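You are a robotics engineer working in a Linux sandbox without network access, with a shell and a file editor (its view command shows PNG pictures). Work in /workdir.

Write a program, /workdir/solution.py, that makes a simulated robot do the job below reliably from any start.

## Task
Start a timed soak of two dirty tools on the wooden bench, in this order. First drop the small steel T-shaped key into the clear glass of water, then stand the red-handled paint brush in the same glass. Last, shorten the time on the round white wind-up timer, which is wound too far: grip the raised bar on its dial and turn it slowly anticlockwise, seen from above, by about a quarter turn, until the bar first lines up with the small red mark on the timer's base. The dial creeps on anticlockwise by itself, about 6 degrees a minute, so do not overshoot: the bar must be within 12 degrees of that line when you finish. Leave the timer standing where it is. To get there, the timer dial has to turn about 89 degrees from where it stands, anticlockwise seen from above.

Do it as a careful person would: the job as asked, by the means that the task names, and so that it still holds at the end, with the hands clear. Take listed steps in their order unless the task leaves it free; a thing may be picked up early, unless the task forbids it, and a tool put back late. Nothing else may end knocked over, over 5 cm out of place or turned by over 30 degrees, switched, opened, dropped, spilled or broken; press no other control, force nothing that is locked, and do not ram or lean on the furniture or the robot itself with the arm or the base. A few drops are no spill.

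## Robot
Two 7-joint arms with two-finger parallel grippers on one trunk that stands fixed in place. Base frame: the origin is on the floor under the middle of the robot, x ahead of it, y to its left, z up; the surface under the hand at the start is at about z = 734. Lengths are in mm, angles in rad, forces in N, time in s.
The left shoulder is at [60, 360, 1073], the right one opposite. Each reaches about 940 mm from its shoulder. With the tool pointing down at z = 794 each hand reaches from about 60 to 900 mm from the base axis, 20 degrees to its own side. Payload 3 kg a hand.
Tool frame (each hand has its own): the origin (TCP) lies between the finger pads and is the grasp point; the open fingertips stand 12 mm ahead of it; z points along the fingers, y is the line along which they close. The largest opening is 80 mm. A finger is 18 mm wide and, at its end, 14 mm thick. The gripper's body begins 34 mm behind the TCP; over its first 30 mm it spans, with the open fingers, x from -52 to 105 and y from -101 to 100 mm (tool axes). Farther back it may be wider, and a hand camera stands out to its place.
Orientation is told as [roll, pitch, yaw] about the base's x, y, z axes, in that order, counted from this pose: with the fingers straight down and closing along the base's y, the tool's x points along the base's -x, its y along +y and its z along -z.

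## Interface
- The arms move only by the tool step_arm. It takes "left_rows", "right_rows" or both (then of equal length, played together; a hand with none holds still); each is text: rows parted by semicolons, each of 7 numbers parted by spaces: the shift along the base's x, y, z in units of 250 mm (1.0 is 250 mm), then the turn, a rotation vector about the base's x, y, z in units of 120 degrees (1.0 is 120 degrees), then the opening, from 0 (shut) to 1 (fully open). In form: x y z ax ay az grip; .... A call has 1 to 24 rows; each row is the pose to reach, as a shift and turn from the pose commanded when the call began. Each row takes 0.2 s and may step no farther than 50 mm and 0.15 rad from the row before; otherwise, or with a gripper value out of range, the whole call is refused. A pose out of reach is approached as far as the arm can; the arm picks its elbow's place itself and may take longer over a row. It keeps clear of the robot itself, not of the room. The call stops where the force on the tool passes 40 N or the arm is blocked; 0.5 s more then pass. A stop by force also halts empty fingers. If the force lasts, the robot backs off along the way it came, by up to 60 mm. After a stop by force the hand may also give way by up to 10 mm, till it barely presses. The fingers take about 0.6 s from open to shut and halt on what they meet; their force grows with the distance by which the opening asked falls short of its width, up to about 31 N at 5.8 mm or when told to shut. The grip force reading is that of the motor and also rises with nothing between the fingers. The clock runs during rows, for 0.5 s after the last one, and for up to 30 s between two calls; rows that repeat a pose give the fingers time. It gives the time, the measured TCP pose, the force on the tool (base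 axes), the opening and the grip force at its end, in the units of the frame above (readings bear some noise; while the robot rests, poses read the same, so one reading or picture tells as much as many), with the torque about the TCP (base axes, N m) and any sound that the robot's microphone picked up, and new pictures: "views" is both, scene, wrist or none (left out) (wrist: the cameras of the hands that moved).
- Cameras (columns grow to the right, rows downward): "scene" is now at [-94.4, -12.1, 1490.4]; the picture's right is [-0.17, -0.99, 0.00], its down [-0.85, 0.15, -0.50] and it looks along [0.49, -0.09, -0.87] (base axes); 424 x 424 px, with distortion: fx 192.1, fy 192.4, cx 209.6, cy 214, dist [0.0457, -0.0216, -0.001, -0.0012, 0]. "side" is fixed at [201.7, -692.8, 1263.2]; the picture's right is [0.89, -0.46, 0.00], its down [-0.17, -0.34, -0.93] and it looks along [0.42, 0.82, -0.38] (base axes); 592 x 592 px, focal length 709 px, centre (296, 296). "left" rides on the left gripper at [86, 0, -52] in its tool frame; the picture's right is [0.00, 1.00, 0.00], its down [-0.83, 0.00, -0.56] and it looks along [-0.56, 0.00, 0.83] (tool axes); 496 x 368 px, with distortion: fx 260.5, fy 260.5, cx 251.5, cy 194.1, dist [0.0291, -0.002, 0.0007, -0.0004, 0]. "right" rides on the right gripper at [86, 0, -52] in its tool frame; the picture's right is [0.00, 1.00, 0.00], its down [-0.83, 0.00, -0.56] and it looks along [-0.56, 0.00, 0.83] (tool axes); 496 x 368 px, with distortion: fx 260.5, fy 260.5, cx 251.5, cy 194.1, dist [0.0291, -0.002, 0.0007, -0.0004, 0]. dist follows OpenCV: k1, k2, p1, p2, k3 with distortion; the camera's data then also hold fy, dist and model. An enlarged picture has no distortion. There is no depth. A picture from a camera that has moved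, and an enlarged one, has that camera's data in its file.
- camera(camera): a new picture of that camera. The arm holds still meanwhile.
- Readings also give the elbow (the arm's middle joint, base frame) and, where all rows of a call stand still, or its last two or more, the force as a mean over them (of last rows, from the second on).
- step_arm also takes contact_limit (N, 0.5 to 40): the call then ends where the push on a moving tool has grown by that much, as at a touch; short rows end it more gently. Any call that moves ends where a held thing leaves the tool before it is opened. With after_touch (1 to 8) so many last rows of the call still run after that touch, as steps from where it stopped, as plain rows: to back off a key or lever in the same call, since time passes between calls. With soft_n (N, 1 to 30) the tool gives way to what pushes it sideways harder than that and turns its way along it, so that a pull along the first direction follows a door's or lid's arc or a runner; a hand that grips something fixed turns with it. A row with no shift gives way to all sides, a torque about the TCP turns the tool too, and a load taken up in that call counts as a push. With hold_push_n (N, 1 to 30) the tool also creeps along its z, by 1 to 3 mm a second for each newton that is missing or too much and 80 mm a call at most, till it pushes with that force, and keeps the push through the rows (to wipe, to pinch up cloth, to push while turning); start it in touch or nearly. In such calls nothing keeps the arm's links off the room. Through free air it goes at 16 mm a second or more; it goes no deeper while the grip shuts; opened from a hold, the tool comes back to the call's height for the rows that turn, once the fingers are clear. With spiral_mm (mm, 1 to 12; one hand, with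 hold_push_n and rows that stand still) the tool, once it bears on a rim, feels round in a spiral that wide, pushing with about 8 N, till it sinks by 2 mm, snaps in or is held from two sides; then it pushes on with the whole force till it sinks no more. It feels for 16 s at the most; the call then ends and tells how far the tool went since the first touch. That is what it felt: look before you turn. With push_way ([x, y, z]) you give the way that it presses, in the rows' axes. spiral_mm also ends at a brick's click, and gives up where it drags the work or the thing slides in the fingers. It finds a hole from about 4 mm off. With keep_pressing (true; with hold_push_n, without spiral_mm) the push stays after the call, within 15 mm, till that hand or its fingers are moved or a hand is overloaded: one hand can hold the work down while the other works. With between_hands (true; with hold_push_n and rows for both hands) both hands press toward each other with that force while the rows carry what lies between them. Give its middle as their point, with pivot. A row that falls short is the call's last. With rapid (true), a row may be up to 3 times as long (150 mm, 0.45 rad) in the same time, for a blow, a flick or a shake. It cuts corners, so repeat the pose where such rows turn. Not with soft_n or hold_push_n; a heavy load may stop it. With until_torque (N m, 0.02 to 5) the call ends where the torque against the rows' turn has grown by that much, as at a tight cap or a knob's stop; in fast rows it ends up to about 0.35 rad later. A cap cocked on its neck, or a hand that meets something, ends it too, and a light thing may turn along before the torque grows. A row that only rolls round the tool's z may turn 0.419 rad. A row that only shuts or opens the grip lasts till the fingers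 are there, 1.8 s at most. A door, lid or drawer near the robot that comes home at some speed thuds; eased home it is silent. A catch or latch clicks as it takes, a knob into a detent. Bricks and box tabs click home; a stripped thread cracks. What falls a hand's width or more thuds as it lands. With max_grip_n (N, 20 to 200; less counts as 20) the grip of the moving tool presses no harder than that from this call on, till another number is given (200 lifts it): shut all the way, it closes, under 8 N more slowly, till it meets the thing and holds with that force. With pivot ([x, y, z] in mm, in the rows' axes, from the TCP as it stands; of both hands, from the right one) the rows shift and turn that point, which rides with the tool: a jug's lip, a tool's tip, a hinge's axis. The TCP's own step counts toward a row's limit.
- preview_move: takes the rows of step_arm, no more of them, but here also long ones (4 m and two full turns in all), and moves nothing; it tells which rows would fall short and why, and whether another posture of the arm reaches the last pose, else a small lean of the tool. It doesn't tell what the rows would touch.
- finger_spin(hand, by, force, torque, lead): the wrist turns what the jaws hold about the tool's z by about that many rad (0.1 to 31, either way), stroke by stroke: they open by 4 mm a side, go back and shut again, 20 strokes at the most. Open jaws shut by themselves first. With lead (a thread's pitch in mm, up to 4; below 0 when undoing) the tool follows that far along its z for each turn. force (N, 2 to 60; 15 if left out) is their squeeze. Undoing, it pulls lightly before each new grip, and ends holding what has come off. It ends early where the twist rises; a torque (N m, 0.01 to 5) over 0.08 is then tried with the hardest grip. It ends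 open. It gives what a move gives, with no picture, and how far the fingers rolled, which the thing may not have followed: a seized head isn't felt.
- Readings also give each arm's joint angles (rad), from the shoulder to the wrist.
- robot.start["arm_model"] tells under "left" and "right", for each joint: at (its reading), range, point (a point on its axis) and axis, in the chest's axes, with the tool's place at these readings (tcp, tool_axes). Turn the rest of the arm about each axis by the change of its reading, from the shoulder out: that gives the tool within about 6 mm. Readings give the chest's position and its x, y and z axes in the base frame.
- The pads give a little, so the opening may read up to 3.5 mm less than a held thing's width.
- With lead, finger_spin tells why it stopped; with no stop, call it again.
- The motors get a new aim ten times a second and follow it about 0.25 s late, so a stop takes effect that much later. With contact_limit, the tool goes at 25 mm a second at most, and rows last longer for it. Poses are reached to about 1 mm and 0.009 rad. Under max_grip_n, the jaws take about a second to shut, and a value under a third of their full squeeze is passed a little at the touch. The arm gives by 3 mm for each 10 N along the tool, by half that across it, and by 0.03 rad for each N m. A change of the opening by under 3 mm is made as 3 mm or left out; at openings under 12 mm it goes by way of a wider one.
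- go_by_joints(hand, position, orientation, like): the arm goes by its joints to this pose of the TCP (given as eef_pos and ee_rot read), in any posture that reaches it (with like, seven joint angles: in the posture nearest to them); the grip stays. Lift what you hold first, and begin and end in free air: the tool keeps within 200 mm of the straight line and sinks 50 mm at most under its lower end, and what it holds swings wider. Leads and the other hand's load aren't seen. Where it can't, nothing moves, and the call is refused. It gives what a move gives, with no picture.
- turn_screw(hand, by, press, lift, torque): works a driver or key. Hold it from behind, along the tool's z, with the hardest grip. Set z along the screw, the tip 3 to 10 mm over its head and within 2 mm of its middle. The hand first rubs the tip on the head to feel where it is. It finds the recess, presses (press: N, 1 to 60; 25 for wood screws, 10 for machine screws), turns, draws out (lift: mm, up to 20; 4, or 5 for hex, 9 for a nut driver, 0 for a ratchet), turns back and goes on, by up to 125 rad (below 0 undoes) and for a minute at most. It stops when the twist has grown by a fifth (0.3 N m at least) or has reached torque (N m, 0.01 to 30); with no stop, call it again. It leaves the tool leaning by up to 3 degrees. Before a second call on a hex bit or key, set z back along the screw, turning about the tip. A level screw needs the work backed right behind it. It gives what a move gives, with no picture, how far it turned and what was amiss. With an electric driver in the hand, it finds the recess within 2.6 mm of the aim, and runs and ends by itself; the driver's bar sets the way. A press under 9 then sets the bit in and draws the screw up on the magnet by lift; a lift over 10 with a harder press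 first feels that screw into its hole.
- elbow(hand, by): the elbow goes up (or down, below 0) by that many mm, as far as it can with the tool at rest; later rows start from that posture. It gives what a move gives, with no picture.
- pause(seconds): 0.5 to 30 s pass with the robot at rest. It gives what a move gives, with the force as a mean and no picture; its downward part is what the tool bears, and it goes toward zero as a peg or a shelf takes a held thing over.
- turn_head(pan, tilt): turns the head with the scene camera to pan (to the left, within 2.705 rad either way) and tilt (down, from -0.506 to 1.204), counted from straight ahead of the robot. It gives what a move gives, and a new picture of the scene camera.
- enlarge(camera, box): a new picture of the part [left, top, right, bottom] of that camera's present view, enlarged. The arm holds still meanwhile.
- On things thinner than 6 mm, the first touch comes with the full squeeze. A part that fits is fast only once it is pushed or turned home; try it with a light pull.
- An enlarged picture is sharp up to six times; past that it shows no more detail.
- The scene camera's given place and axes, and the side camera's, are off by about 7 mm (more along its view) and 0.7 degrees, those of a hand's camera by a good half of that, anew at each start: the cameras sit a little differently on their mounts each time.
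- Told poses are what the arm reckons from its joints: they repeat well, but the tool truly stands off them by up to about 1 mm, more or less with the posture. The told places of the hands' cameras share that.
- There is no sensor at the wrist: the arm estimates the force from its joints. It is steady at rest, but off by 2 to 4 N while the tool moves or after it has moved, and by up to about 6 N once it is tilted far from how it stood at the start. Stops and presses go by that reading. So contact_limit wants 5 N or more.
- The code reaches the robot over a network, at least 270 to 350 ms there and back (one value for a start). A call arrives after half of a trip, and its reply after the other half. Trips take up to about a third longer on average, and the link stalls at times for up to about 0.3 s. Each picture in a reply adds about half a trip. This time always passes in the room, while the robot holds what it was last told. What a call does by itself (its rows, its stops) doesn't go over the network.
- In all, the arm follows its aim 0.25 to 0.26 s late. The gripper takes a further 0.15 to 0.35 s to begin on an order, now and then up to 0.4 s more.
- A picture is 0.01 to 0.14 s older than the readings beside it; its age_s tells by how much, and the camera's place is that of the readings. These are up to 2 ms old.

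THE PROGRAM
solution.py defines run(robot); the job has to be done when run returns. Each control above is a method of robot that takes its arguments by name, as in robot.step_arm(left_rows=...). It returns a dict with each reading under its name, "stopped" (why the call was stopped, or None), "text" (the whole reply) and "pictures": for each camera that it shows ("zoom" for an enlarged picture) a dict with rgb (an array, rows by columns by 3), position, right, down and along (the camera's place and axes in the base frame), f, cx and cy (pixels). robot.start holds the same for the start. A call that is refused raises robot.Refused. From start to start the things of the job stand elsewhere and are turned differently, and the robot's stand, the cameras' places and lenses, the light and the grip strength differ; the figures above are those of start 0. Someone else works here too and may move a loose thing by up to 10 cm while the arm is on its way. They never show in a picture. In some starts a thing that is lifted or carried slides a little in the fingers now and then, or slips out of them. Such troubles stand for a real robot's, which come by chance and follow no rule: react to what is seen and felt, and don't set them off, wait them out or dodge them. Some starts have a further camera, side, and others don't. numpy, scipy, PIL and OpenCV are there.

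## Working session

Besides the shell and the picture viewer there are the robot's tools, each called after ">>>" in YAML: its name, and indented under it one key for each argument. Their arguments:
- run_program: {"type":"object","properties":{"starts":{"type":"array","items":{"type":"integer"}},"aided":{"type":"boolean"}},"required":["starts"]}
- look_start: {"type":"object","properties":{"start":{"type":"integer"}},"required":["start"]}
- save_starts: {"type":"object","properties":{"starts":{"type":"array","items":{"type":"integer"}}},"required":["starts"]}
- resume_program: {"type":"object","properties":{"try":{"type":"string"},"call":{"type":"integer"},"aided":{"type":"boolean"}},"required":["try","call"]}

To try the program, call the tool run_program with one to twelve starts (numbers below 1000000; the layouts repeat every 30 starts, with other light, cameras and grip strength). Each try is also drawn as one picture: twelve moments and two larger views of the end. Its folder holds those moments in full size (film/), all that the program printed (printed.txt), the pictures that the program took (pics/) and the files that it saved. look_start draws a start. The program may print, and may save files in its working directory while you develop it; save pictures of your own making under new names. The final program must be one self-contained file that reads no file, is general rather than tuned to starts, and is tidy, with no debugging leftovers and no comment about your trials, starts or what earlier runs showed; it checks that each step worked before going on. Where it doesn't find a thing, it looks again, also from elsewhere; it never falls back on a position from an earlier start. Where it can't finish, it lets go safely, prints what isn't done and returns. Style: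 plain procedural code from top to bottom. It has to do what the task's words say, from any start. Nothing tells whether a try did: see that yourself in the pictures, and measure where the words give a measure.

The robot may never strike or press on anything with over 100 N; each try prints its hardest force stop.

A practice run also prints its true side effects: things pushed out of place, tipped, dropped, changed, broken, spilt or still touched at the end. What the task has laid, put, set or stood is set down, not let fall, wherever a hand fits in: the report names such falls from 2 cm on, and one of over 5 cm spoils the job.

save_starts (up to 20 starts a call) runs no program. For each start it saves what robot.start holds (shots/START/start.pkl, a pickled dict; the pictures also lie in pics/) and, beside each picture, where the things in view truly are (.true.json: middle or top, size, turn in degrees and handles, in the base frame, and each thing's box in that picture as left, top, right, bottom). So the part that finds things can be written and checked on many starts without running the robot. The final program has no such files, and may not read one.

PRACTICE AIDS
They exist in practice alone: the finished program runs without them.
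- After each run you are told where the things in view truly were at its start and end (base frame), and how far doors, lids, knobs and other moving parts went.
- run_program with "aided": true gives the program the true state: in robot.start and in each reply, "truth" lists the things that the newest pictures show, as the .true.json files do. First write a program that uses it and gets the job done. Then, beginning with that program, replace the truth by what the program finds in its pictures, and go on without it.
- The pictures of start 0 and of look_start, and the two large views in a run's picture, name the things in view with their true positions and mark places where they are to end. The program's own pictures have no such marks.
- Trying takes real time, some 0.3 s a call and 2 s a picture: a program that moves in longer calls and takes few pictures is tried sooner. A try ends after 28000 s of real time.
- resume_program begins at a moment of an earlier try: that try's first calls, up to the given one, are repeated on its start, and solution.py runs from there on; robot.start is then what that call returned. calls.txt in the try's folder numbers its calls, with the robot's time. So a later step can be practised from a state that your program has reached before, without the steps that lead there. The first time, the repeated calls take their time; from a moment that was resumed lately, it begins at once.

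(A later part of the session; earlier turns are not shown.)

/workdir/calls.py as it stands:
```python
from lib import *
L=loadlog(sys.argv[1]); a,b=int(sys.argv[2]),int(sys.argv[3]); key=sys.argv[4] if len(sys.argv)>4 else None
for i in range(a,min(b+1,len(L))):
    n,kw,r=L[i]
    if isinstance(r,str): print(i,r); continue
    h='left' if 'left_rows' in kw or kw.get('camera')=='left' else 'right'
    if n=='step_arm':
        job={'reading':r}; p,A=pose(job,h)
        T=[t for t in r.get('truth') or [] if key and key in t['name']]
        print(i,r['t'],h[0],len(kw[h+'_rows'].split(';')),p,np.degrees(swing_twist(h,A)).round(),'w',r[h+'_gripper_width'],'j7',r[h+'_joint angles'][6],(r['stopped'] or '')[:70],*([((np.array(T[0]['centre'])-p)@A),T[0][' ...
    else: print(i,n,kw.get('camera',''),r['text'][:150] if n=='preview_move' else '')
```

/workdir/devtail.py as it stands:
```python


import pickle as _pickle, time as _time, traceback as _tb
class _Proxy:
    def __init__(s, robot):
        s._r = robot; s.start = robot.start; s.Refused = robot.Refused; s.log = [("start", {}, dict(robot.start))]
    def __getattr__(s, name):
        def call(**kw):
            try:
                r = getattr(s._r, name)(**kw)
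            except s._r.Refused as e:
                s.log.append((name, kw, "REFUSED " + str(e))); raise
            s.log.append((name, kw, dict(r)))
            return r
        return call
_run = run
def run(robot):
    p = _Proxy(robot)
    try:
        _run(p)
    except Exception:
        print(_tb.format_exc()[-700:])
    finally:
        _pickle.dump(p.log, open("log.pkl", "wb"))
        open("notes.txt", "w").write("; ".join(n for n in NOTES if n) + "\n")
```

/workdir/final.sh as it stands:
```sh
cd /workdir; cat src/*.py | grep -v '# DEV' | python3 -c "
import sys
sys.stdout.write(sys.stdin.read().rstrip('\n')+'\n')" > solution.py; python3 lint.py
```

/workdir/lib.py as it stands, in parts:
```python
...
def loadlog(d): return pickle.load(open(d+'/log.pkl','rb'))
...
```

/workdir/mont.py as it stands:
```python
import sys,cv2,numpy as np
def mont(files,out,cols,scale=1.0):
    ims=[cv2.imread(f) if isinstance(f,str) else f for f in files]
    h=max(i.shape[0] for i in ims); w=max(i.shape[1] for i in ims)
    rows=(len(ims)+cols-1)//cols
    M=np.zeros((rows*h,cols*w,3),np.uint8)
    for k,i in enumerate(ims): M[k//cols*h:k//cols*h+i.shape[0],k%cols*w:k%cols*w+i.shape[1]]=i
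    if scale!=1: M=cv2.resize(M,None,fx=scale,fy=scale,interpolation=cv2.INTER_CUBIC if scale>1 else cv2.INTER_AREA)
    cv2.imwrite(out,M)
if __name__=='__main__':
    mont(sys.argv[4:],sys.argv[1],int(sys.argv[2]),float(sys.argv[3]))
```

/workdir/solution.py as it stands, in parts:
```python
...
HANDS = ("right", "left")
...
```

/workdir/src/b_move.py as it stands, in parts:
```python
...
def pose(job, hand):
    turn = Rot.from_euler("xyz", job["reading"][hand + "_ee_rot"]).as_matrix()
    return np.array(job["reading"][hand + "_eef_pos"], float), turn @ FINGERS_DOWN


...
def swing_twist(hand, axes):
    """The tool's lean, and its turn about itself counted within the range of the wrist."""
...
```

>>> run_program:
  starts: [1038,1040]
  aided: true

```text
start 1038: the program ran to its end; ended at 209 s after 98 calls; force stops 0; side effects: none; picture: runs/043_start1038/film.png
truly, at the start (base frame, mm): small steel t key middle [822.0, -1.0, 738.0], turned -19.0 degrees; glass tumbler middle [645.0, -8.0, 780.0], turned -90.0 degrees; medium red paint brush middle [691.0, 116.0, 741.0], turned 31.0 degrees; timer dial middle [767.0, -113.0, 763.0], turned to 268.8 degrees (shut 0.0, open 330.0); black webbing strap middle [667.0, 261.0, 743.0], its own corners [[664.0, 134.0, 735.0], [656.0, 294.0, 747.0], [637.0, 318.0, 741.0], [634.0, 141.0, 735.0]], 88% lying open; big led bulb middle [770.0, 115.0, 766.0], turned -76.0 degrees; pale grey light switch middle [677.0, 298.0, 740.0], turned -73.0 degrees; black power adapter middle [701.0, 61.0, 749.0], turned 176.0 degrees; blue bottle opener middle [796.0, 257.0, 736.0], turned -150.0 degrees; red perfume bottle middle [821.0, 329.0, 749.0], turned 35.0 degrees; black and red screwdriver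 middle [711.0, -382.0, 749.0], turned -53.0 degrees; keyboard power slider middle [726.0, -195.0, 751.0], slid to 0.0 (shut 0.0, open 5.0); brown capacitor middle [740.0, -215.0, 757.0], turned -64.0 degrees; grey battery cover middle [840.0, 83.0, 741.0], turned -133.0 degrees; brown capacitor middle [749.0, -211.0, 757.0], turned -63.0 degrees; junction box lid middle [632.0, -459.0, 758.0], turned -134.0 degrees
truly, at the end (base frame, mm): small steel t key middle [644.0, -9.0, 750.0], turned 37.0 degrees; glass tumbler middle [645.0, -8.0, 780.0], turned -90.0 degrees; medium red paint brush middle [629.0, 20.0, 829.0], turned -60.0 degrees; timer dial middle [768.0, -112.0, 763.0], turned to 182.2 degrees (shut 0.0, open 330.0); junction box lid middle [632.0, -459.0, 758.0], turned -134.0 degrees; black aerial middle [620.0, 450.0, 740.0], turned -90.0 degrees; white junction box middle [629.0, -455.0, 745.0], turned -134.0 degrees; black and red screwdriver middle [711.0, -382.0, 749.0], turned -53.0 degrees; blue plastic clip middle [649.0, -598.0, 744.0], turned -90.0 degrees; white card insert middle [680.0, 610.0, 763.0], turned -167.0 degrees; pale grey light switch middle [677.0, 298.0, 740.0], turned -73.0 degrees; black trim bar middle [738.0, 557.0, 741.0], turned -159.0 degrees; black webbing strap middle [667.0, 261.0, 743.0], its own corners [[664.0, 134.0, 735.0], [656.0, 294.0, 747.0], [637.0, 318.0, 741.0], [634.0, 141.0, 735.0]], 88% lying open; round yellow sticker middle [796.0, 470.0, 762.0], its own corners [[785.0, 481.0, 762.0], [785.0, 459.0, 762.0], [811.0, 459.0, 762.0], [811.0, 481.0, 762.0]], 100% lying open; clear case lid middle [802.0, -500.0, 760.0], turned to -0.0 degrees (shut 0.0, open 150.0); small black speaker middle [794.0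, -494.0, 746.0], turned 174.0 degrees
truly, parts that move: timer dial turns from 0 (shut) to 330 (open) degrees: 268.8 at the start, 182.2 to 268.8 on the way, 182.2 at the end; keyboard power slider slides from 0 (shut) to 5 (open) mm: 0 at the start, 0 to 0 on the way, 0 at the end; clear case lid turns from 0 (shut) to 150 (open) degrees: -0 at the start, -0 to -0 on the way, -0 at the end; keyboard battery spring slides from 0 (shut) to 6 (open) mm: 2.6 at the start, 2.6 to 2.6 on the way, 2.6 at the end; pale grey light switch rocker turns from -6 (shut) to 6 (open) degrees: -6 at the start, -6 to -6 on the way, -6 at the end; carriage guide rod slides from 0 (shut) to 26 (open) mm: 0 at the start, 0 to 0 on the way, 0 at the end

start 1040: the program ran to its end; ended at 262 s after 121 calls; force stops 0; side effects: none; picture: runs/043_start1040/film.png
truly, at the start (base frame, mm): small steel t key middle [733.0, 33.0, 738.0], turned -99.0 degrees; glass tumbler middle [653.0, 5.0, 780.0], turned 168.0 degrees; medium red paint brush middle [691.0, 166.0, 741.0], turned 31.0 degrees; timer dial middle [767.0, -63.0, 763.0], turned to 268.8 degrees (shut 0.0, open 330.0); black webbing strap middle [667.0, 311.0, 743.0], its own corners [[664.0, 184.0, 735.0], [656.0, 344.0, 747.0], [637.0, 368.0, 741.0], [634.0, 191.0, 735.0]], 88% lying open; pale grey light switch middle [677.0, 348.0, 740.0], turned -73.0 degrees; keyboard power slider middle [726.0, -145.0, 751.0], slid to 0.0 (shut 0.0, open 5.0); brown capacitor middle [740.0, -165.0, 757.0], turned -64.0 degrees; black and red screwdriver middle [711.0, -332.0, 749.0], turned -53.0 degrees; brown capacitor middle [749.0, -161.0, 757.0], turned -63.0 degrees; grey aaa battery middle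 [741.0, -111.0, 747.0], turned -63.0 degrees; black keyboard middle [746.0, -221.0, 745.0], turned -63.0 degrees; green aaa battery middle [761.0, -150.0, 747.0], turned -63.0 degrees; black power adapter middle [701.0, 111.0, 749.0], turned 176.0 degrees; big led bulb middle [770.0, 165.0, 766.0], turned -76.0 degrees; round wind-up timer middle [767.0, -63.0, 747.0], turned -63.0 degrees
truly, at the end (base frame, mm): small steel t key middle [654.0, 5.0, 750.0], turned -135.0 degrees; glass tumbler middle [653.0, 5.0, 780.0], turned 168.0 degrees; medium red paint brush middle [635.0, 33.0, 829.0], turned -57.0 degrees; timer dial middle [765.0, -62.0, 763.0], turned to 180.0 degrees (shut 0.0, open 330.0); junction box lid middle [632.0, -409.0, 758.0], turned -134.0 degrees; white junction box middle [629.0, -405.0, 745.0], turned -134.0 degrees; black aerial middle [620.0, 500.0, 740.0], turned -90.0 degrees; blue plastic clip middle [649.0, -548.0, 744.0], turned -90.0 degrees; pale grey light switch middle [677.0, 348.0, 740.0], turned -73.0 degrees; black webbing strap middle [667.0, 311.0, 743.0], its own corners [[664.0, 184.0, 735.0], [656.0, 344.0, 747.0], [637.0, 368.0, 741.0], [634.0, 191.0, 735.0]], 88% lying open; black and red screwdriver middle [711.0, -332.0, 749.0], turned -53.0 degrees; clear case lid middle [802.0, -450.0, 760.0], turned to -0.0 degrees (shut 0.0, open 150.0); white card insert middle [680.0, 660.0, 763.0], turned -167.0 degrees; round yellow sticker middle [796.0, 520.0, 762.0], its own corners [[785.0, 531.0, 762.0], [785.0, 509.0, 762.0], [811.0, 509.0, 762.0], [811.0, 531.0, 762.0]], 100% lying open; small black speaker middle [794.0, -444.0, 746.0], turned 174.0 degrees; black trim bar middle [738.0, 607.0, 741.0], turned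 -159.0 degrees
truly, parts that move: timer dial turns from 0 (shut) to 330 (open) degrees: 268.8 at the start, 180 to 268.8 on the way, 180 at the end; keyboard power slider slides from 0 (shut) to 5 (open) mm: 0 at the start, 0 to 0 on the way, 0 at the end; clear case lid turns from 0 (shut) to 150 (open) degrees: -0 at the start, -0 to -0 on the way, -0 at the end; keyboard battery spring slides from 0 (shut) to 6 (open) mm: 2.6 at the start, 2.6 to 2.6 on the way, 2.6 at the end; carriage guide rod slides from 0 (shut) to 26 (open) mm: 0 at the start, 0 to 0 on the way, 0 at the end
```

```bash
cd /workdir && sh final.sh; cat > fs.py <<'E'
from lib import *
for d in sys.argv[1:]:
    L=loadlog(d)
    for i,(n,kw,r) in enumerate(L):
        if not isinstance(r,str) and r.get('stopped') and ('passed its limit' in r['stopped'] or 'blocked' in r['stopped']):
            h='left' if 'left_rows' in kw else 'right'; p,A=pose({'reading':r},h)
            j=i-1
            while 'left_eef_pos' not in L[j][2]: j-=1
            p0,A0=pose({'reading':L[j][2]},h)
            print(d[5:],i,r['t'],h,p0,np.degrees(swing_twist(h,A0)).round(),'->',p,np.degrees(swing_twist(h,A)).round(),len(kw[h+'_rows'].split(';')),{k:v for k,v in kw.items() if 'rows' not in k},r['stopped'][:90],r[h+'_contact_force'])
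E
python3 fs.py runs/043_start1038 runs/043_start1040; cut -c1-210 runs/043_start1040/notes.txt
```

```text
KEY t49 [733,34,739] [0.86]; near True; l m6 s46; a-8 s-10 p-18 y71 o21 r9; seen [0,-1] [0.88]; touch -1.3; w 4.9 F22 up0.0; glass [0,1] [0.61]; in [2,1] [0.83]; 
BRUSH t95 [608,115,740] [0.62]; r m10 s21; a27 s16 p-5 y48 o33 r5; seen 2.6 [0.95]; touch -1.2; w 18.5 F22 up0.0; glass [0,-1] [0.64]; lean 120 n0; watch 170; watch 120; held [-4,-5,-4] [0.86]; rim [-1,2] [0.7]
DIAL t171 [767,-63] [46,117]; r m20 s27; q1 p0 sh1.0 r12; touch -1.4; w 37.2; T -0.02 F [2.9, -2.6, 31.3] z-2.5; 
DIAL t202 [767,-63] [92,141]; r m29 s27; q0 p0 sh1.0 r12; touch -1.5; w 4.8; T 0.17 F [4.7, 0.7, 27.8] z-2.6; 
DIAL t234 [765,-61] [140,142]; r m29 s29; q0 p0 sh1.0 r19; touch -1.5; w 4.8; 
DIAL t258 [765,-62] [117,118]
```

```bash
cd /workdir && python3 - <<'E'
def load(d):
    R=[l.split() for l in open(d+'/calls.txt')]; t=[0]+[float(r[1]) for r in R]
    return [(r[3],round(t[i+1]-t[i],1)) for i,r in enumerate(R)]
a,b=load('runs/042_start1038'),load('runs/043_start1038')
print([(i+1,x,y) for i,(x,y) in enumerate(zip(a,b)) if x[0]!=y[0] or abs(x[1]-y[1])>0.7])
a=load('runs/042_start1040')
print(' '.join(f"{i+1}{x[0][0]}{x[1]}" for i,x in enumerate(a) if i>=26))
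E
```

```text
[(17, ('step_arm', 3.0), ('step_arm', 3.8)), (98, ('step_arm', 3.3), ('step_arm', 4.1))]
27s13.8 28p0.3 29s5.3 30s3.0 31p0.4 32s1.9 33c0.4 34s2.3 35s1.0 36s6.6 37s1.0 38s1.4 39s2.0 40s2.4 41s2.4 42c0.3 43s5.6 44s2.4 45c0.4 46s2.6 47c0.3 48s2.2 49c0.3 50p1.9 51s6.0 52s1.8 53s1.7 54s1.1 55s6.5 56s1.0 57s1.5 58s2.0 59s1.7 60s2.2 61c0.4 62s2.1 63c0.3 64s5.5 65s3.8 66c0.4 67s2.0 68c0.3 69p1.9 70p0.4 71s5.2 72s4.7 73p0.3 74s1.9 75s1.7 76s1.1 77s6.3 78s1.1 79s1.4 80s1.9 81s1.6 82s2.1 83c0.3 84s1.8 85s2.3 86c0.4 87s1.6 88s1.4 89s2.4 90e0.4 91s6.4 92p0.3 93s4.6 94c0.4 95s2.0 96s1.1 97s6.3 98s1.2 99s1.4 100s1.9 101s3.1 102s2.1 103c0.4 104p0.5 105s5.5 106s2.0 107p0.3 108s3.2 109c0.4 110p0.5 111s2.6 112c0.3 113e0.8 114s1.8 115s5.2 116c0.4 117e0.7 118s1.2 119s1.6 120s2.5 121c0.3 122c0.5 123s4.3 124s5.6 125s2.2 126e0.4 127p1.0 128s3.5 129s1.0 130s5.6 131s1.0 132s1.9 133s2.1 134s5.3 135s1.9 136s1.9 137s1.2 138s1.6 139s2.3 140e0.4 141p1.1 142s5.1 143s1.0 144s5.7 145s1.1 146s1.4 147s2.1 148s3.4 149s1.9 150s1.9 151s1.2 152s1.7 153s3.6 154e0.4 155p1.0 156s3.1 157s1.0 158s5.4 159s1.1 160s1.4 161s2.7 162s1.5 163s1.3 164s1.7 165s2.8 166e0.3 167s4.3
```

```bash
cd /workdir && cat > x13.py <<'E'
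def run(robot):
    r=robot.start
    print(r.get('stopped'))
    r=robot.pause(seconds=0.5)
    for h in HANDS:
        p,A=pose({'reading':r},h); print(h,p,np.degrees(swing_twist(h,A)).round(),r[h+'_contact_force'],r[h+'_elbow'])
E
cat src/*.py x13.py > solution.py
```

```text
(no output)
```

>>> resume_program:
  try: "042_start1038"
  call: 98

```text
start 1038: the program ran to its end; ended at 207 s after 1 calls; force stops 1, the hardest at 40 N; side effects: none; picture: runs/044_start1038/film.png
truly, at the start (base frame, mm): small steel t key middle [822.0, -1.0, 738.0], turned -19.0 degrees; glass tumbler middle [645.0, -8.0, 780.0], turned -90.0 degrees; medium red paint brush middle [691.0, 116.0, 741.0], turned 31.0 degrees; timer dial middle [767.0, -113.0, 763.0], turned to 268.8 degrees (shut 0.0, open 330.0); black webbing strap middle [667.0, 261.0, 743.0], its own corners [[664.0, 134.0, 735.0], [656.0, 294.0, 747.0], [637.0, 318.0, 741.0], [634.0, 141.0, 735.0]], 88% lying open; big led bulb middle [770.0, 115.0, 766.0], turned -76.0 degrees; pale grey light switch middle [677.0, 298.0, 740.0], turned -73.0 degrees; black power adapter middle [701.0, 61.0, 749.0], turned 176.0 degrees; blue bottle opener middle [796.0, 257.0, 736.0], turned -150.0 degrees; red perfume bottle middle [821.0, 329.0, 749.0], turned 35.0 degrees; black and red screwdriver middle [711.0, -382.0, 749.0], turned -53.0 degrees; keyboard power slider middle [726.0, -195.0, 751.0], slid to 0.0 (shut 0.0, open 5.0); brown capacitor middle [740.0, -215.0, 757.0], turned -64.0 degrees; grey battery cover middle [840.0, 83.0, 741.0], turned -133.0 degrees; brown capacitor middle [749.0, -211.0, 757.0], turned -63.0 degrees; junction box lid middle [632.0, -459.0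, 758.0], turned -134.0 degrees
truly, at the end (base frame, mm): small steel t key middle [644.0, -9.0, 750.0], turned 37.0 degrees; glass tumbler middle [645.0, -8.0, 780.0], turned -90.0 degrees; medium red paint brush middle [628.0, 20.0, 829.0], turned -60.0 degrees; timer dial middle [767.0, -112.0, 763.0], turned to 183.6 degrees (shut 0.0, open 330.0); junction box lid middle [632.0, -459.0, 758.0], turned -134.0 degrees; black aerial middle [620.0, 450.0, 740.0], turned -90.0 degrees; white junction box middle [629.0, -455.0, 745.0], turned -134.0 degrees; black and red screwdriver middle [711.0, -382.0, 749.0], turned -53.0 degrees; blue plastic clip middle [649.0, -598.0, 744.0], turned -90.0 degrees; white card insert middle [680.0, 610.0, 763.0], turned -167.0 degrees; pale grey light switch middle [677.0, 298.0, 740.0], turned -73.0 degrees; black trim bar middle [738.0, 557.0, 741.0], turned -159.0 degrees; black webbing strap middle [667.0, 261.0, 743.0], its own corners [[664.0, 134.0, 735.0], [656.0, 295.0, 747.0], [637.0, 318.0, 741.0], [634.0, 141.0, 735.0]], 88% lying open; round yellow sticker middle [796.0, 470.0, 762.0], its own corners [[785.0, 481.0, 762.0], [785.0, 459.0, 762.0], [811.0, 459.0, 762.0], [811.0, 481.0, 762.0]], 100% lying open; clear case lid middle [802.0, -500.0, 760.0], turned to -0.0 degrees (shut 0.0, open 150.0); small black speaker middle [794.0, -494.0, 746.0], turned 174.0 degrees
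truly, parts that move: timer dial turns from 0 (shut) to 330 (open) degrees: 268.8 at the start, 183.6 to 268.8 on the way, 183.6 at the end; keyboard power slider slides from 0 (shut) to 5 (open) mm: 0 at the start, 0 to 0 on the way, 0 at the end; clear case lid turns from 0 (shut) to 150 (open) degrees: -0 at the start, -0 to -0 on the way, -0 at the end; carriage guide rod slides from 0 (shut) to 26 (open) mm: 0 at the start, 0 to 0 on the way, 0 at the end
None
right [ 555.1 -449.7 1054.3] [  0.   0. 114.] [1.0, 0.8, -0.3] [110.0, -346.0, 1394.9]
left [ 554.9  450.3 1054.7] [-0.  0. -0.] [-0.1, 1.1, -0.4] [107.9, 355.9, 1396.2]
```

```bash
cd /workdir && sh final.sh; md5sum solution.py; python3 calls.py runs/043_start1038 86 98 | cut -c1-120
```

```text
41ef9bb669e9648c3b8ea1b7096459b9  solution.py
86 182.4 r 16 [ 767.1 -113.   778.2] [-0. -0. 47.] w 21.8 j7 -0.229 stopped in row 15 (right hand): the force on the too
87 183.5 r 1 [ 767.4 -113.6  778.1] [ 0.  0. 47.] w 21.8 j7 -0.232 
88 185.0 r 1 [ 767.3 -113.1  778.1] [ 0.  0. 47.] w 4.5 j7 -0.232 
89 187.0 r 6 [ 768.9 -112.1  778. ] [ 0. -1. 47.] w 4.8 j7 -0.232 
90 192.3 r 22 [ 770.2 -112.5  777.7] [-1. -1. 96.] w 4.5 j7 -1.04 
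91 194.9 r 9 [ 770.6 -112.5  777.7] [ -0.  -0. 114.] w 4.5 j7 -1.353 
92 196.7 r 5 [ 766.5 -114.   777.9] [ -1.   1. 114.] w 4.5 j7 -1.351 
93 198.6 r 1 [ 766.5 -114.1  778.2] [ -0.   0. 114.] w 21.5 j7 -1.351 
94 199.8 r 2 [ 765.6 -114.8  795. ] [ -1.   1. 114.] w 21.5 j7 -1.353 
95 201.5 r 4 [ 765.3 -114.2  964.7] [ -1.   1. 114.] w 21.5 j7 -1.401 
96 204.1 r 5 [748.1 -70.7 976.8] [-19.  -8. 114.] w 80.0 j7 -1.208 
97 enlarge right 
98 208.5 r 11 [ 553.8 -449.2 1054.6] [ -0.  -0. 114.] w 80.0 j7 -2.244 
```

```bash
cd /workdir && md5sum solution.py old/final_v6.py && wc -l solution.py && ls && ls -d */ | head -50 && grep -nE "open\(|truth|pickle|imwrite|imread|\.save\(|np\.load" solution.py | head
```

```text
41ef9bb669e9648c3b8ea1b7096459b9  solution.py
41ef9bb669e9648c3b8ea1b7096459b9  old/final_v6.py
1385 solution.py
blocked.py
build.sh
calls.py
devtail.py
ed.py
final.sh
fs.py
grasps.py
kit.py
lib.py
lint.py
mont.py
old
per.py
per2.py
pics
plan.py
rep.py
runs
shots
solution.py
src
start0
t2.py
t3.py
t5.py
t6.py
u1.py
u2.py
u3.py
u4.py
u5.py
u6.py
u7.py
u8.py
u9.py
v1.py
v2.py
v3.py
v4.py
v5.py
view
w1.pkl
w1.py
w2.py
x1.py
x10.py
x11.py
x12.py
x13.py
x2.py
x3.py
x4.py
x5.py
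x6.py
x7.py
x8.py
x9.py
old/
pics/
runs/
shots/
src/
start0/
view/
```

```bash
cd /workdir && cat x13.py 2>/dev/null | head -60; echo ----; cat fs.py; echo ----; find . -maxdepth 3 -type d -name "*1038*" ; find . -maxdepth 3 -type d -name "*1040*"
```

```text
def run(robot):
    r=robot.start
    print(r.get('stopped'))
    r=robot.pause(seconds=0.5)
    for h in HANDS:
        p,A=pose({'reading':r},h); print(h,p,np.degrees(swing_twist(h,A)).round(),r[h+'_contact_force'],r[h+'_elbow'])
----
from lib import *
for d in sys.argv[1:]:
    L=loadlog(d)
    for i,(n,kw,r) in enumerate(L):
        if not isinstance(r,str) and r.get('stopped') and ('passed its limit' in r['stopped'] or 'blocked' in r['stopped']):
            h='left' if 'left_rows' in kw else 'right'; p,A=pose({'reading':r},h)
            j=i-1
            while 'left_eef_pos' not in L[j][2]: j-=1
            p0,A0=pose({'reading':L[j][2]},h)
            print(d[5:],i,r['t'],h,p0,np.degrees(swing_twist(h,A0)).round(),'->',p,np.degrees(swing_twist(h,A)).round(),len(kw[h+'_rows'].split(';')),{k:v for k,v in kw.items() if 'rows' not in k},r['stopped'][:90],r[h+'_contact_force'])
----
./runs/044_start1038
./runs/042_start1038
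./runs/043_start1038
./runs/042_start1040
./runs/043_start1040
```

```bash
cd /workdir && for d in runs/042_start1038 runs/042_start1040 runs/044_start1038; do echo "== $d"; ls $d; cat $d/printed.txt; done; echo; cut -c1-170 runs/042_start1038/calls.txt
```

```text
== runs/042_start1038
calls.txt
film
film.png
pics
printed.txt
solution.py
== runs/042_start1040
calls.txt
film
film.png
pics
printed.txt
solution.py
== runs/044_start1038
calls.txt
film
film.png
printed.txt
solution.py
None
right [ 555.1 -449.7 1054.3] [  0.   0. 114.] [1.0, 0.8, -0.3] [110.0, -346.0, 1394.9]
left [ 554.9  450.3 1054.7] [-0.  0. -0.] [-0.1, 1.1, -0.4] [107.9, 355.9, 1396.2]

1 2.2 s step_arm
2 5.0 s step_arm
3 5.3 s camera
4 8.5 s step_arm
5 8.8 s camera
6 11.8 s step_arm
7 12.2 s camera
8 15.2 s step_arm
9 15.5 s camera
10 18.8 s step_arm
11 19.1 s camera
12 22.3 s step_arm
13 22.6 s camera
14 26.0 s step_arm
15 29.2 s step_arm
16 29.5 s camera
17 32.5 s step_arm
18 32.9 s camera
19 35.9 s step_arm
20 36.2 s camera
21 39.2 s step_arm
22 39.6 s camera
23 42.8 s step_arm
24 43.1 s camera
25 46.3 s step_arm
26 46.6 s camera
27 59.6 s step_arm
28 60.0 s preview_move
29 64.5 s step_arm
30 64.9 s camera
31 67.2 s step_arm
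32 68.2 s step_arm
33 74.6 s step_arm
34 75.8 s step_arm
35 77.1 s step_arm
36 78.9 s step_arm
37 80.6 s step_arm
38 83.2 s step_arm
39 83.6 s camera
40 87.3 s step_arm
41 89.7 s step_arm
42 90.0 s camera
43 91.7 s step_arm
44 93.2 s step_arm
45 95.8 s step_arm
46 96.2 s enlarge
47 103.5 s step_arm
48 103.8 s preview_move
49 108.2 s step_arm
50 108.5 s camera
51 110.2 s step_arm
52 111.2 s step_arm
53 117.7 s step_arm
54 119.2 s step_arm
55 120.6 s step_arm
56 122.4 s step_arm
57 125.6 s step_arm
58 127.1 s step_arm
59 127.4 s camera
60 128.0 s preview_move
61 133.4 s step_arm
62 135.7 s step_arm
63 136.0 s preview_move
64 139.6 s step_arm
65 140.0 s camera
66 140.4 s preview_move
67 142.9 s step_arm
68 143.2 s camera
69 144.0 s enlarge
70 145.6 s step_arm
71 150.9 s step_arm
72 151.2 s camera
73 151.9 s enlarge
74 153.1 s step_arm
75 154.6 s step_arm
76 156.8 s step_arm
77 157.2 s camera
78 157.7 s camera
79 161.1 s step_arm
80 166.8 s step_arm
81 168.8 s step_arm
82 169.2 s enlarge
83 170.1 s preview_move
84 174.3 s step_arm
85 175.4 s step_arm
86 180.8 s step_arm
87 181.9 s step_arm
88 183.3 s step_arm
89 185.3 s step_arm
90 190.6 s step_arm
91 193.3 s step_arm
92 195.1 s step_arm
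93 196.3 s step_arm
94 197.5 s step_arm
95 199.1 s step_arm
96 201.9 s step_arm
97 202.2 s enlarge
98 205.5 s step_arm
```

```bash
cd /workdir && cut -c1-170 runs/042_start1040/calls.txt; python3 fs.py runs/043_start1038 runs/043_start1040 2>&1 | tail
```

```text
1 3.1 s step_arm
2 5.9 s step_arm
3 6.3 s camera
4 9.3 s step_arm
5 9.7 s camera
6 12.8 s step_arm
7 13.2 s camera
8 16.2 s step_arm
9 16.6 s camera
10 19.8 s step_arm
11 20.1 s camera
12 23.3 s step_arm
13 23.6 s camera
14 27.1 s step_arm
15 31.3 s step_arm
16 31.6 s camera
17 34.6 s step_arm
18 35.0 s camera
19 38.0 s step_arm
20 38.4 s camera
21 41.4 s step_arm
22 41.7 s camera
23 45.0 s step_arm
24 45.4 s camera
25 48.6 s step_arm
26 48.9 s camera
27 62.7 s step_arm
28 63.0 s preview_move
29 68.3 s step_arm
30 71.3 s step_arm
31 71.7 s preview_move
32 73.6 s step_arm
33 74.0 s camera
34 76.3 s step_arm
35 77.3 s step_arm
36 83.9 s step_arm
37 84.9 s step_arm
38 86.3 s step_arm
39 88.3 s step_arm
40 90.7 s step_arm
41 93.1 s step_arm
42 93.4 s camera
43 99.0 s step_arm
44 101.4 s step_arm
45 101.8 s camera
46 104.4 s step_arm
47 104.7 s camera
48 106.9 s step_arm
49 107.2 s camera
50 109.1 s preview_move
51 115.1 s step_arm
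52 116.9 s step_arm
53 118.6 s step_arm
54 119.7 s step_arm
55 126.2 s step_arm
56 127.2 s step_arm
57 128.7 s step_arm
58 130.7 s step_arm
59 132.4 s step_arm
60 134.6 s step_arm
61 135.0 s camera
62 137.1 s step_arm
63 137.4 s camera
64 142.9 s step_arm
65 146.7 s step_arm
66 147.1 s camera
67 149.1 s step_arm
68 149.4 s camera
69 151.3 s preview_move
70 151.7 s preview_move
71 156.9 s step_arm
72 161.6 s step_arm
73 161.9 s preview_move
74 163.8 s step_arm
75 165.5 s step_arm
76 166.6 s step_arm
77 172.9 s step_arm
78 174.0 s step_arm
79 175.4 s step_arm
80 177.3 s step_arm
81 178.9 s step_arm
82 181.0 s step_arm
83 181.3 s camera
84 183.1 s step_arm
85 185.4 s step_arm
86 185.8 s camera
87 187.4 s step_arm
88 188.8 s step_arm
89 191.2 s step_arm
90 191.6 s enlarge
91 198.0 s step_arm
92 198.3 s preview_move
93 202.9 s step_arm
94 203.3 s camera
95 205.3 s step_arm
96 206.4 s step_arm
97 212.7 s step_arm
98 213.9 s step_arm
99 215.3 s step_arm
100 217.2 s step_arm
101 220.3 s step_arm
102 222.4 s step_arm
103 222.8 s camera
104 223.3 s preview_move
105 228.8 s step_arm
106 230.8 s step_arm
107 231.1 s preview_move
108 234.3 s step_arm
109 234.7 s camera
110 235.2 s preview_move
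111 237.8 s step_arm
112 238.1 s camera
113 238.9 s enlarge
114 240.7 s step_arm
115 245.9 s step_arm
116 246.3 s camera
117 247.0 s enlarge
118 248.2 s step_arm
119 249.8 s step_arm
120 252.3 s step_arm
121 252.6 s camera
122 253.1 s camera
123 257.4 s step_arm
124 263.0 s step_arm
125 265.2 s step_arm
126 265.6 s enlarge
127 266.6 s preview_move
128 270.1 s step_arm
129 271.1 s step_arm
130 276.7 s step_arm
131 277.7 s step_arm
132 279.6 s step_arm
133 281.7 s step_arm
134 287.0 s step_arm
135 288.9 s step_arm
136 290.8 s step_arm
137 292.0 s step_arm
138 293.6 s step_arm
139 295.9 s step_arm
140 296.3 s enlarge
141 297.4 s preview_move
142 302.5 s step_arm
143 303.5 s step_arm
144 309.2 s step_arm
145 310.3 s step_arm
146 311.7 s step_arm
147 313.8 s step_arm
148 317.2 s step_arm
149 319.1 s step_arm
150 321.0 s step_arm
151 322.2 s step_arm
152 323.9 s step_arm
153 327.5 s step_arm
154 327.9 s enlarge
155 328.9 s preview_move
156 332.0 s step_arm
157 333.0 s step_arm
158 338.4 s step_arm
159 339.5 s step_arm
160 340.9 s step_arm
161 343.6 s step_arm
162 345.1 s step_arm
163 346.4 s step_arm
164 348.1 s step_arm
165 350.9 s step_arm
166 351.2 s enlarge
167 355.5 s step_arm
```

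```bash
cd /workdir && cat build.sh final.sh; cat lib.py | head -40; ls runs | tail -20; ls runs/042_start1038/pics | head -80; python3 - <<'E'
import re
def rd(d):
    o=[]
    for l in open(d+'/calls.txt'):
        p=l.split(); o.append((int(p[0]),float(p[1]),p[3]))
    return o
for s in ('1038','1040'):
    a=rd('runs/042_start'+s); b=rd('runs/043_start'+s)
    print(s,len(a),len(b))
    for i in range(1,min(len(a),len(b),100)):
        da=a[i][1]-a[i-1][1]; db=b[i][1]-b[i-1][1]
        print(a[i][0],a[i][2],round(da,1),'|',b[i][2],round(db,1),'  <<' if abs(da-db)>0.35 else '')
E
```

```text
cd /workdir; cat src/*.py devtail.py > solution.py
cd /workdir; cat src/*.py | grep -v '# DEV' | python3 -c "
import sys
sys.stdout.write(sys.stdin.read().rstrip('\n')+'\n')" > solution.py; python3 lint.py
import glob,pickle,json,time,sys
from mont import mont
SRC=''.join(open(f).read() for f in sorted(glob.glob('/workdir/src/[a-y]_*.py')))
exec(compile(SRC,'sol','exec'))
def truth(s):
    th={}
    for f in glob.glob(f'/workdir/shots/{s%30}/pics/*.true.json'):
        for t in json.load(open(f))['things']: th[t['name']]=t
    return th
def newjob(reading,robot=None):
    return dict(robot=robot,reading=reading,opening={h:80. for h in HANDS},gain={},mount={h:np.zeros(6) for h in HANDS},lens={},z=BENCH_Z)
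np.set_printoptions(precision=1,suppress=True,linewidth=170)
def loadlog(d): return pickle.load(open(d+'/log.pkl','rb'))
def logviews(L,job=None):
    job=job or newjob(L[0][2]); V=[]
    for h in HANDS: make_view(job,h,L[0][2]['pictures'][h]) if L[0][2].get('pictures',{}).get(h) else None
    for i,(n,kw,r) in enumerate(L):
        if isinstance(r,str): continue
        if 'left_eef_pos' in r: job['reading']=r
        if n in('camera','enlarge') and kw['camera'] in HANDS:
            v=make_view(job,kw['camera'],list(r['pictures'].values())[0]); v['call']=i; v['zoom']=n=='enlarge'; v['truth']={t['name']:t for t in r.get('truth') or []}; v['t']=job['reading']['t']; V.append(v)
    return job,V
def recal(job,V):
    for v in V: v['p'],v['R']=mounted(v['told'],job['mount'][v['hand']])
def bgr(v): return np.ascontiguousarray(v['rgb'][...,::-1])
def norm8(a,lo=None,hi=None):
    lo=np.percentile(a,1) if lo is None else lo; hi=np.percentile(a,99) if hi is None else hi
    return cv2.cvtColor(np.clip((a-lo)/(hi-lo)*255,0,255).astype(np.uint8),cv2.COLOR_GRAY2BGR)
037_start34
038_start1030
039_start194
039_start205
039_start48
040_start48
041_start18
042_start1033
042_start1034
042_start1038
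042_start1040
042_start1043
042_start1045
042_start1054
042_start1076
042_start1080
042_start1091
043_start1038
043_start1040
044_start1038
000_left.json
000_left.png
000_right.json
000_right.png
000_scene.json
000_scene.png
000_side.json
000_side.png
003_left.json
003_left.png
006_left.json
006_left.png
009_left.json
009_left.png
011_left.json
011_left.png
014_left.json
014_left.png
016_left.json
016_left.png
020_right.json
020_right.png
023_right.json
023_right.png
025_right.json
025_right.png
028_right.json
028_right.png
030_right.json
030_right.png
033_right.json
033_right.png
038_left.json
038_left.png
050_left.json
050_left.png
054_left.json
054_left.png
059_zoom.json
059_zoom.png
064_right.json
064_right.png
076_right.json
076_right.png
083_left.json
083_left.png
087_left.json
087_left.png
088_zoom.json
088_zoom.png
092_left.json
092_left.png
093_zoom.json
093_zoom.png
097_right.json
097_right.png
098_left.json
098_left.png
103_zoom.json
103_zoom.png
122_zoom.json
122_zoom.png
1038 98 98
2 step_arm 2.8 | step_arm 2.7 
3 camera 0.3 | camera 0.3 
4 step_arm 3.2 | step_arm 3.0 
5 camera 0.3 | camera 0.3 
6 step_arm 3.0 | step_arm 3.0 
7 camera 0.4 | camera 0.3 
8 step_arm 3.0 | step_arm 3.1 
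9 camera 0.3 | camera 0.3 
10 step_arm 3.3 | step_arm 3.3 
11 camera 0.3 | camera 0.4 
12 step_arm 3.2 | step_arm 3.2 
13 camera 0.3 | camera 0.3 
14 step_arm 3.4 | step_arm 3.5 
15 step_arm 3.2 | step_arm 3.4 
16 camera 0.3 | camera 0.3 
17 step_arm 3.0 | step_arm 3.8   <<
18 camera 0.4 | camera 0.3 
19 step_arm 3.0 | step_arm 3.0 
20 camera 0.3 | camera 0.4 
21 step_arm 3.0 | step_arm 3.0 
22 camera 0.4 | camera 0.3 
23 step_arm 3.2 | step_arm 3.3 
24 camera 0.3 | camera 0.3 
25 step_arm 3.2 | step_arm 3.2 
26 camera 0.3 | camera 0.5 
27 step_arm 13.0 | step_arm 12.6   <<
28 preview_move 0.4 | preview_move 0.4 
29 step_arm 4.5 | step_arm 4.5 
30 camera 0.4 | camera 0.3 
31 step_arm 2.3 | step_arm 2.2 
32 step_arm 1.0 | step_arm 1.1 
33 step_arm 6.4 | step_arm 6.2 
34 step_arm 1.2 | step_arm 1.0 
35 step_arm 1.3 | step_arm 1.4 
36 step_arm 1.8 | step_arm 1.9 
37 step_arm 1.7 | step_arm 1.6 
38 step_arm 2.6 | step_arm 2.6 
39 camera 0.4 | camera 0.3 
40 step_arm 3.7 | step_arm 3.7 
41 step_arm 2.4 | step_arm 2.4 
42 camera 0.3 | camera 0.3 
43 step_arm 1.7 | step_arm 1.6 
44 step_arm 1.5 | step_arm 1.5 
45 step_arm 2.6 | step_arm 2.4 
46 enlarge 0.4 | enlarge 0.4 
47 step_arm 7.3 | step_arm 7.1 
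48 preview_move 0.3 | preview_move 0.4 
49 step_arm 4.4 | step_arm 4.4 
50 camera 0.3 | camera 0.4 
51 step_arm 1.7 | step_arm 1.8 
52 step_arm 1.0 | step_arm 1.1 
53 step_arm 6.5 | step_arm 6.3 
54 step_arm 1.5 | step_arm 1.5 
55 step_arm 1.4 | step_arm 1.4 
56 step_arm 1.8 | step_arm 1.8 
57 step_arm 3.2 | step_arm 3.0 
58 step_arm 1.5 | step_arm 1.8 
59 camera 0.3 | camera 0.4 
60 preview_move 0.6 | preview_move 0.5 
61 step_arm 5.4 | step_arm 5.2 
62 step_arm 2.3 | step_arm 2.6 
63 preview_move 0.3 | preview_move 0.3 
64 step_arm 3.6 | step_arm 3.6 
65 camera 0.4 | camera 0.4 
66 preview_move 0.4 | preview_move 0.4 
67 step_arm 2.5 | step_arm 2.5 
68 camera 0.3 | camera 0.3 
69 enlarge 0.8 | enlarge 0.7 
70 step_arm 1.6 | step_arm 1.8 
71 step_arm 5.3 | step_arm 5.2 
72 camera 0.3 | camera 0.4 
73 enlarge 0.7 | enlarge 0.7 
74 step_arm 1.2 | step_arm 1.2 
75 step_arm 1.5 | step_arm 1.4 
76 step_arm 2.2 | step_arm 2.2 
77 camera 0.4 | camera 0.4 
78 camera 0.5 | camera 0.5 
79 step_arm 3.4 | step_arm 3.6 
80 step_arm 5.7 | step_arm 5.8 
81 step_arm 2.0 | step_arm 2.3 
82 enlarge 0.4 | enlarge 0.3 
83 preview_move 0.9 | preview_move 1.0 
84 step_arm 4.2 | step_arm 4.4 
85 step_arm 1.1 | step_arm 1.1 
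86 step_arm 5.4 | step_arm 5.4 
87 step_arm 1.1 | step_arm 1.1 
88 step_arm 1.4 | step_arm 1.5 
89 step_arm 2.0 | step_arm 2.0 
90 step_arm 5.3 | step_arm 5.3 
91 step_arm 2.7 | step_arm 2.6 
92 step_arm 1.8 | step_arm 1.8 
93 step_arm 1.2 | step_arm 1.9   <<
94 step_arm 1.2 | step_arm 1.2 
95 step_arm 1.6 | step_arm 1.7 
96 step_arm 2.8 | step_arm 2.6 
97 enlarge 0.3 | enlarge 0.3 
98 step_arm 3.3 | step_arm 4.1   <<
1040 167 121
2 step_arm 2.8 | step_arm 2.8 
3 camera 0.4 | camera 0.4 
4 step_arm 3.0 | step_arm 3.0 
5 camera 0.4 | camera 0.4 
6 step_arm 3.1 | step_arm 3.0 
7 camera 0.4 | camera 0.4 
8 step_arm 3.0 | step_arm 3.0 
9 camera 0.4 | camera 0.3 
10 step_arm 3.2 | step_arm 3.3 
11 camera 0.3 | camera 0.3 
12 step_arm 3.2 | step_arm 3.3 
13 camera 0.3 | camera 0.3 
14 step_arm 3.5 | step_arm 3.5 
15 step_arm 4.2 | step_arm 4.2 
16 camera 0.3 | camera 0.3 
17 step_arm 3.0 | step_arm 3.1 
18 camera 0.4 | camera 0.3 
19 step_arm 3.0 | step_arm 3.0 
20 camera 0.4 | camera 0.4 
21 step_arm 3.0 | step_arm 3.1 
22 camera 0.3 | camera 0.4 
23 step_arm 3.3 | step_arm 3.2 
24 camera 0.4 | camera 0.4 
25 step_arm 3.2 | step_arm 3.4 
26 camera 0.3 | camera 0.3 
27 step_arm 13.8 | step_arm 13.4   <<
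28 preview_move 0.3 | preview_move 0.3 
29 step_arm 5.3 | step_arm 5.3 
30 step_arm 3.0 | step_arm 3.0 
31 preview_move 0.4 | preview_move 0.4 
32 step_arm 1.9 | step_arm 1.9 
33 camera 0.4 | camera 0.3 
34 step_arm 2.3 | step_arm 2.4 
35 step_arm 1.0 | step_arm 1.1 
36 step_arm 6.6 | step_arm 6.5 
37 step_arm 1.0 | step_arm 1.0 
38 step_arm 1.4 | step_arm 1.5 
39 step_arm 2.0 | step_arm 1.8 
40 step_arm 2.4 | step_arm 1.8   <<
41 step_arm 2.4 | step_arm 2.0   <<
42 camera 0.3 | camera 0.3 
43 step_arm 5.6 | step_arm 2.6   <<
44 step_arm 2.4 | enlarge 0.3   <<
45 camera 0.4 | step_arm 7.3   <<
46 step_arm 2.6 | preview_move 0.3   <<
47 camera 0.3 | step_arm 5.4   <<
48 step_arm 2.2 | camera 0.3   <<
49 camera 0.3 | step_arm 2.5   <<
50 preview_move 1.9 | step_arm 1.0   <<
51 step_arm 6.0 | step_arm 6.7   <<
52 step_arm 1.8 | step_arm 1.3   <<
53 step_arm 1.7 | step_arm 1.4 
54 step_arm 1.1 | step_arm 1.9   <<
55 step_arm 6.5 | step_arm 3.1   <<
56 step_arm 1.0 | step_arm 1.8   <<
57 step_arm 1.5 | camera 0.3   <<
58 step_arm 2.0 | preview_move 0.6   <<
59 step_arm 1.7 | step_arm 5.3   <<
60 step_arm 2.2 | step_arm 1.9 
61 camera 0.4 | preview_move 0.3 
62 step_arm 2.1 | step_arm 3.2   <<
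63 camera 0.3 | camera 0.3 
64 step_arm 5.5 | preview_move 0.6   <<
65 step_arm 3.8 | step_arm 3.2   <<
66 camera 0.4 | camera 0.4 
67 step_arm 2.0 | enlarge 0.9   <<
68 camera 0.3 | step_arm 1.7   <<
69 preview_move 1.9 | step_arm 5.3   <<
70 preview_move 0.4 | camera 0.3 
71 step_arm 5.2 | enlarge 0.7   <<
72 step_arm 4.7 | step_arm 1.2   <<
73 preview_move 0.3 | step_arm 1.5   <<
74 step_arm 1.9 | step_arm 2.2 
75 step_arm 1.7 | camera 0.3   <<
76 step_arm 1.1 | camera 0.6   <<
77 step_arm 6.3 | step_arm 4.3   <<
78 step_arm 1.1 | step_arm 5.7   <<
79 step_arm 1.4 | step_arm 2.3   <<
80 step_arm 1.9 | enlarge 0.3   <<
81 step_arm 1.6 | preview_move 1.0   <<
82 step_arm 2.1 | step_arm 3.2   <<
83 camera 0.3 | step_arm 1.1   <<
84 step_arm 1.8 | step_arm 5.7   <<
85 step_arm 2.3 | step_arm 1.0   <<
86 camera 0.4 | step_arm 1.9   <<
87 step_arm 1.6 | step_arm 2.1   <<
88 step_arm 1.4 | step_arm 4.8   <<
89 step_arm 2.4 | step_arm 1.9   <<
90 enlarge 0.4 | step_arm 1.8   <<
91 step_arm 6.4 | step_arm 1.3   <<
92 preview_move 0.3 | step_arm 1.7   <<
93 step_arm 4.6 | step_arm 2.5   <<
94 camera 0.4 | enlarge 0.4 
95 step_arm 2.0 | preview_move 1.2   <<
96 step_arm 1.1 | step_arm 4.8   <<
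97 step_arm 6.3 | step_arm 1.0   <<
98 step_arm 1.2 | step_arm 5.5   <<
99 step_arm 1.4 | step_arm 1.1 
100 step_arm 1.9 | step_arm 1.6 
```

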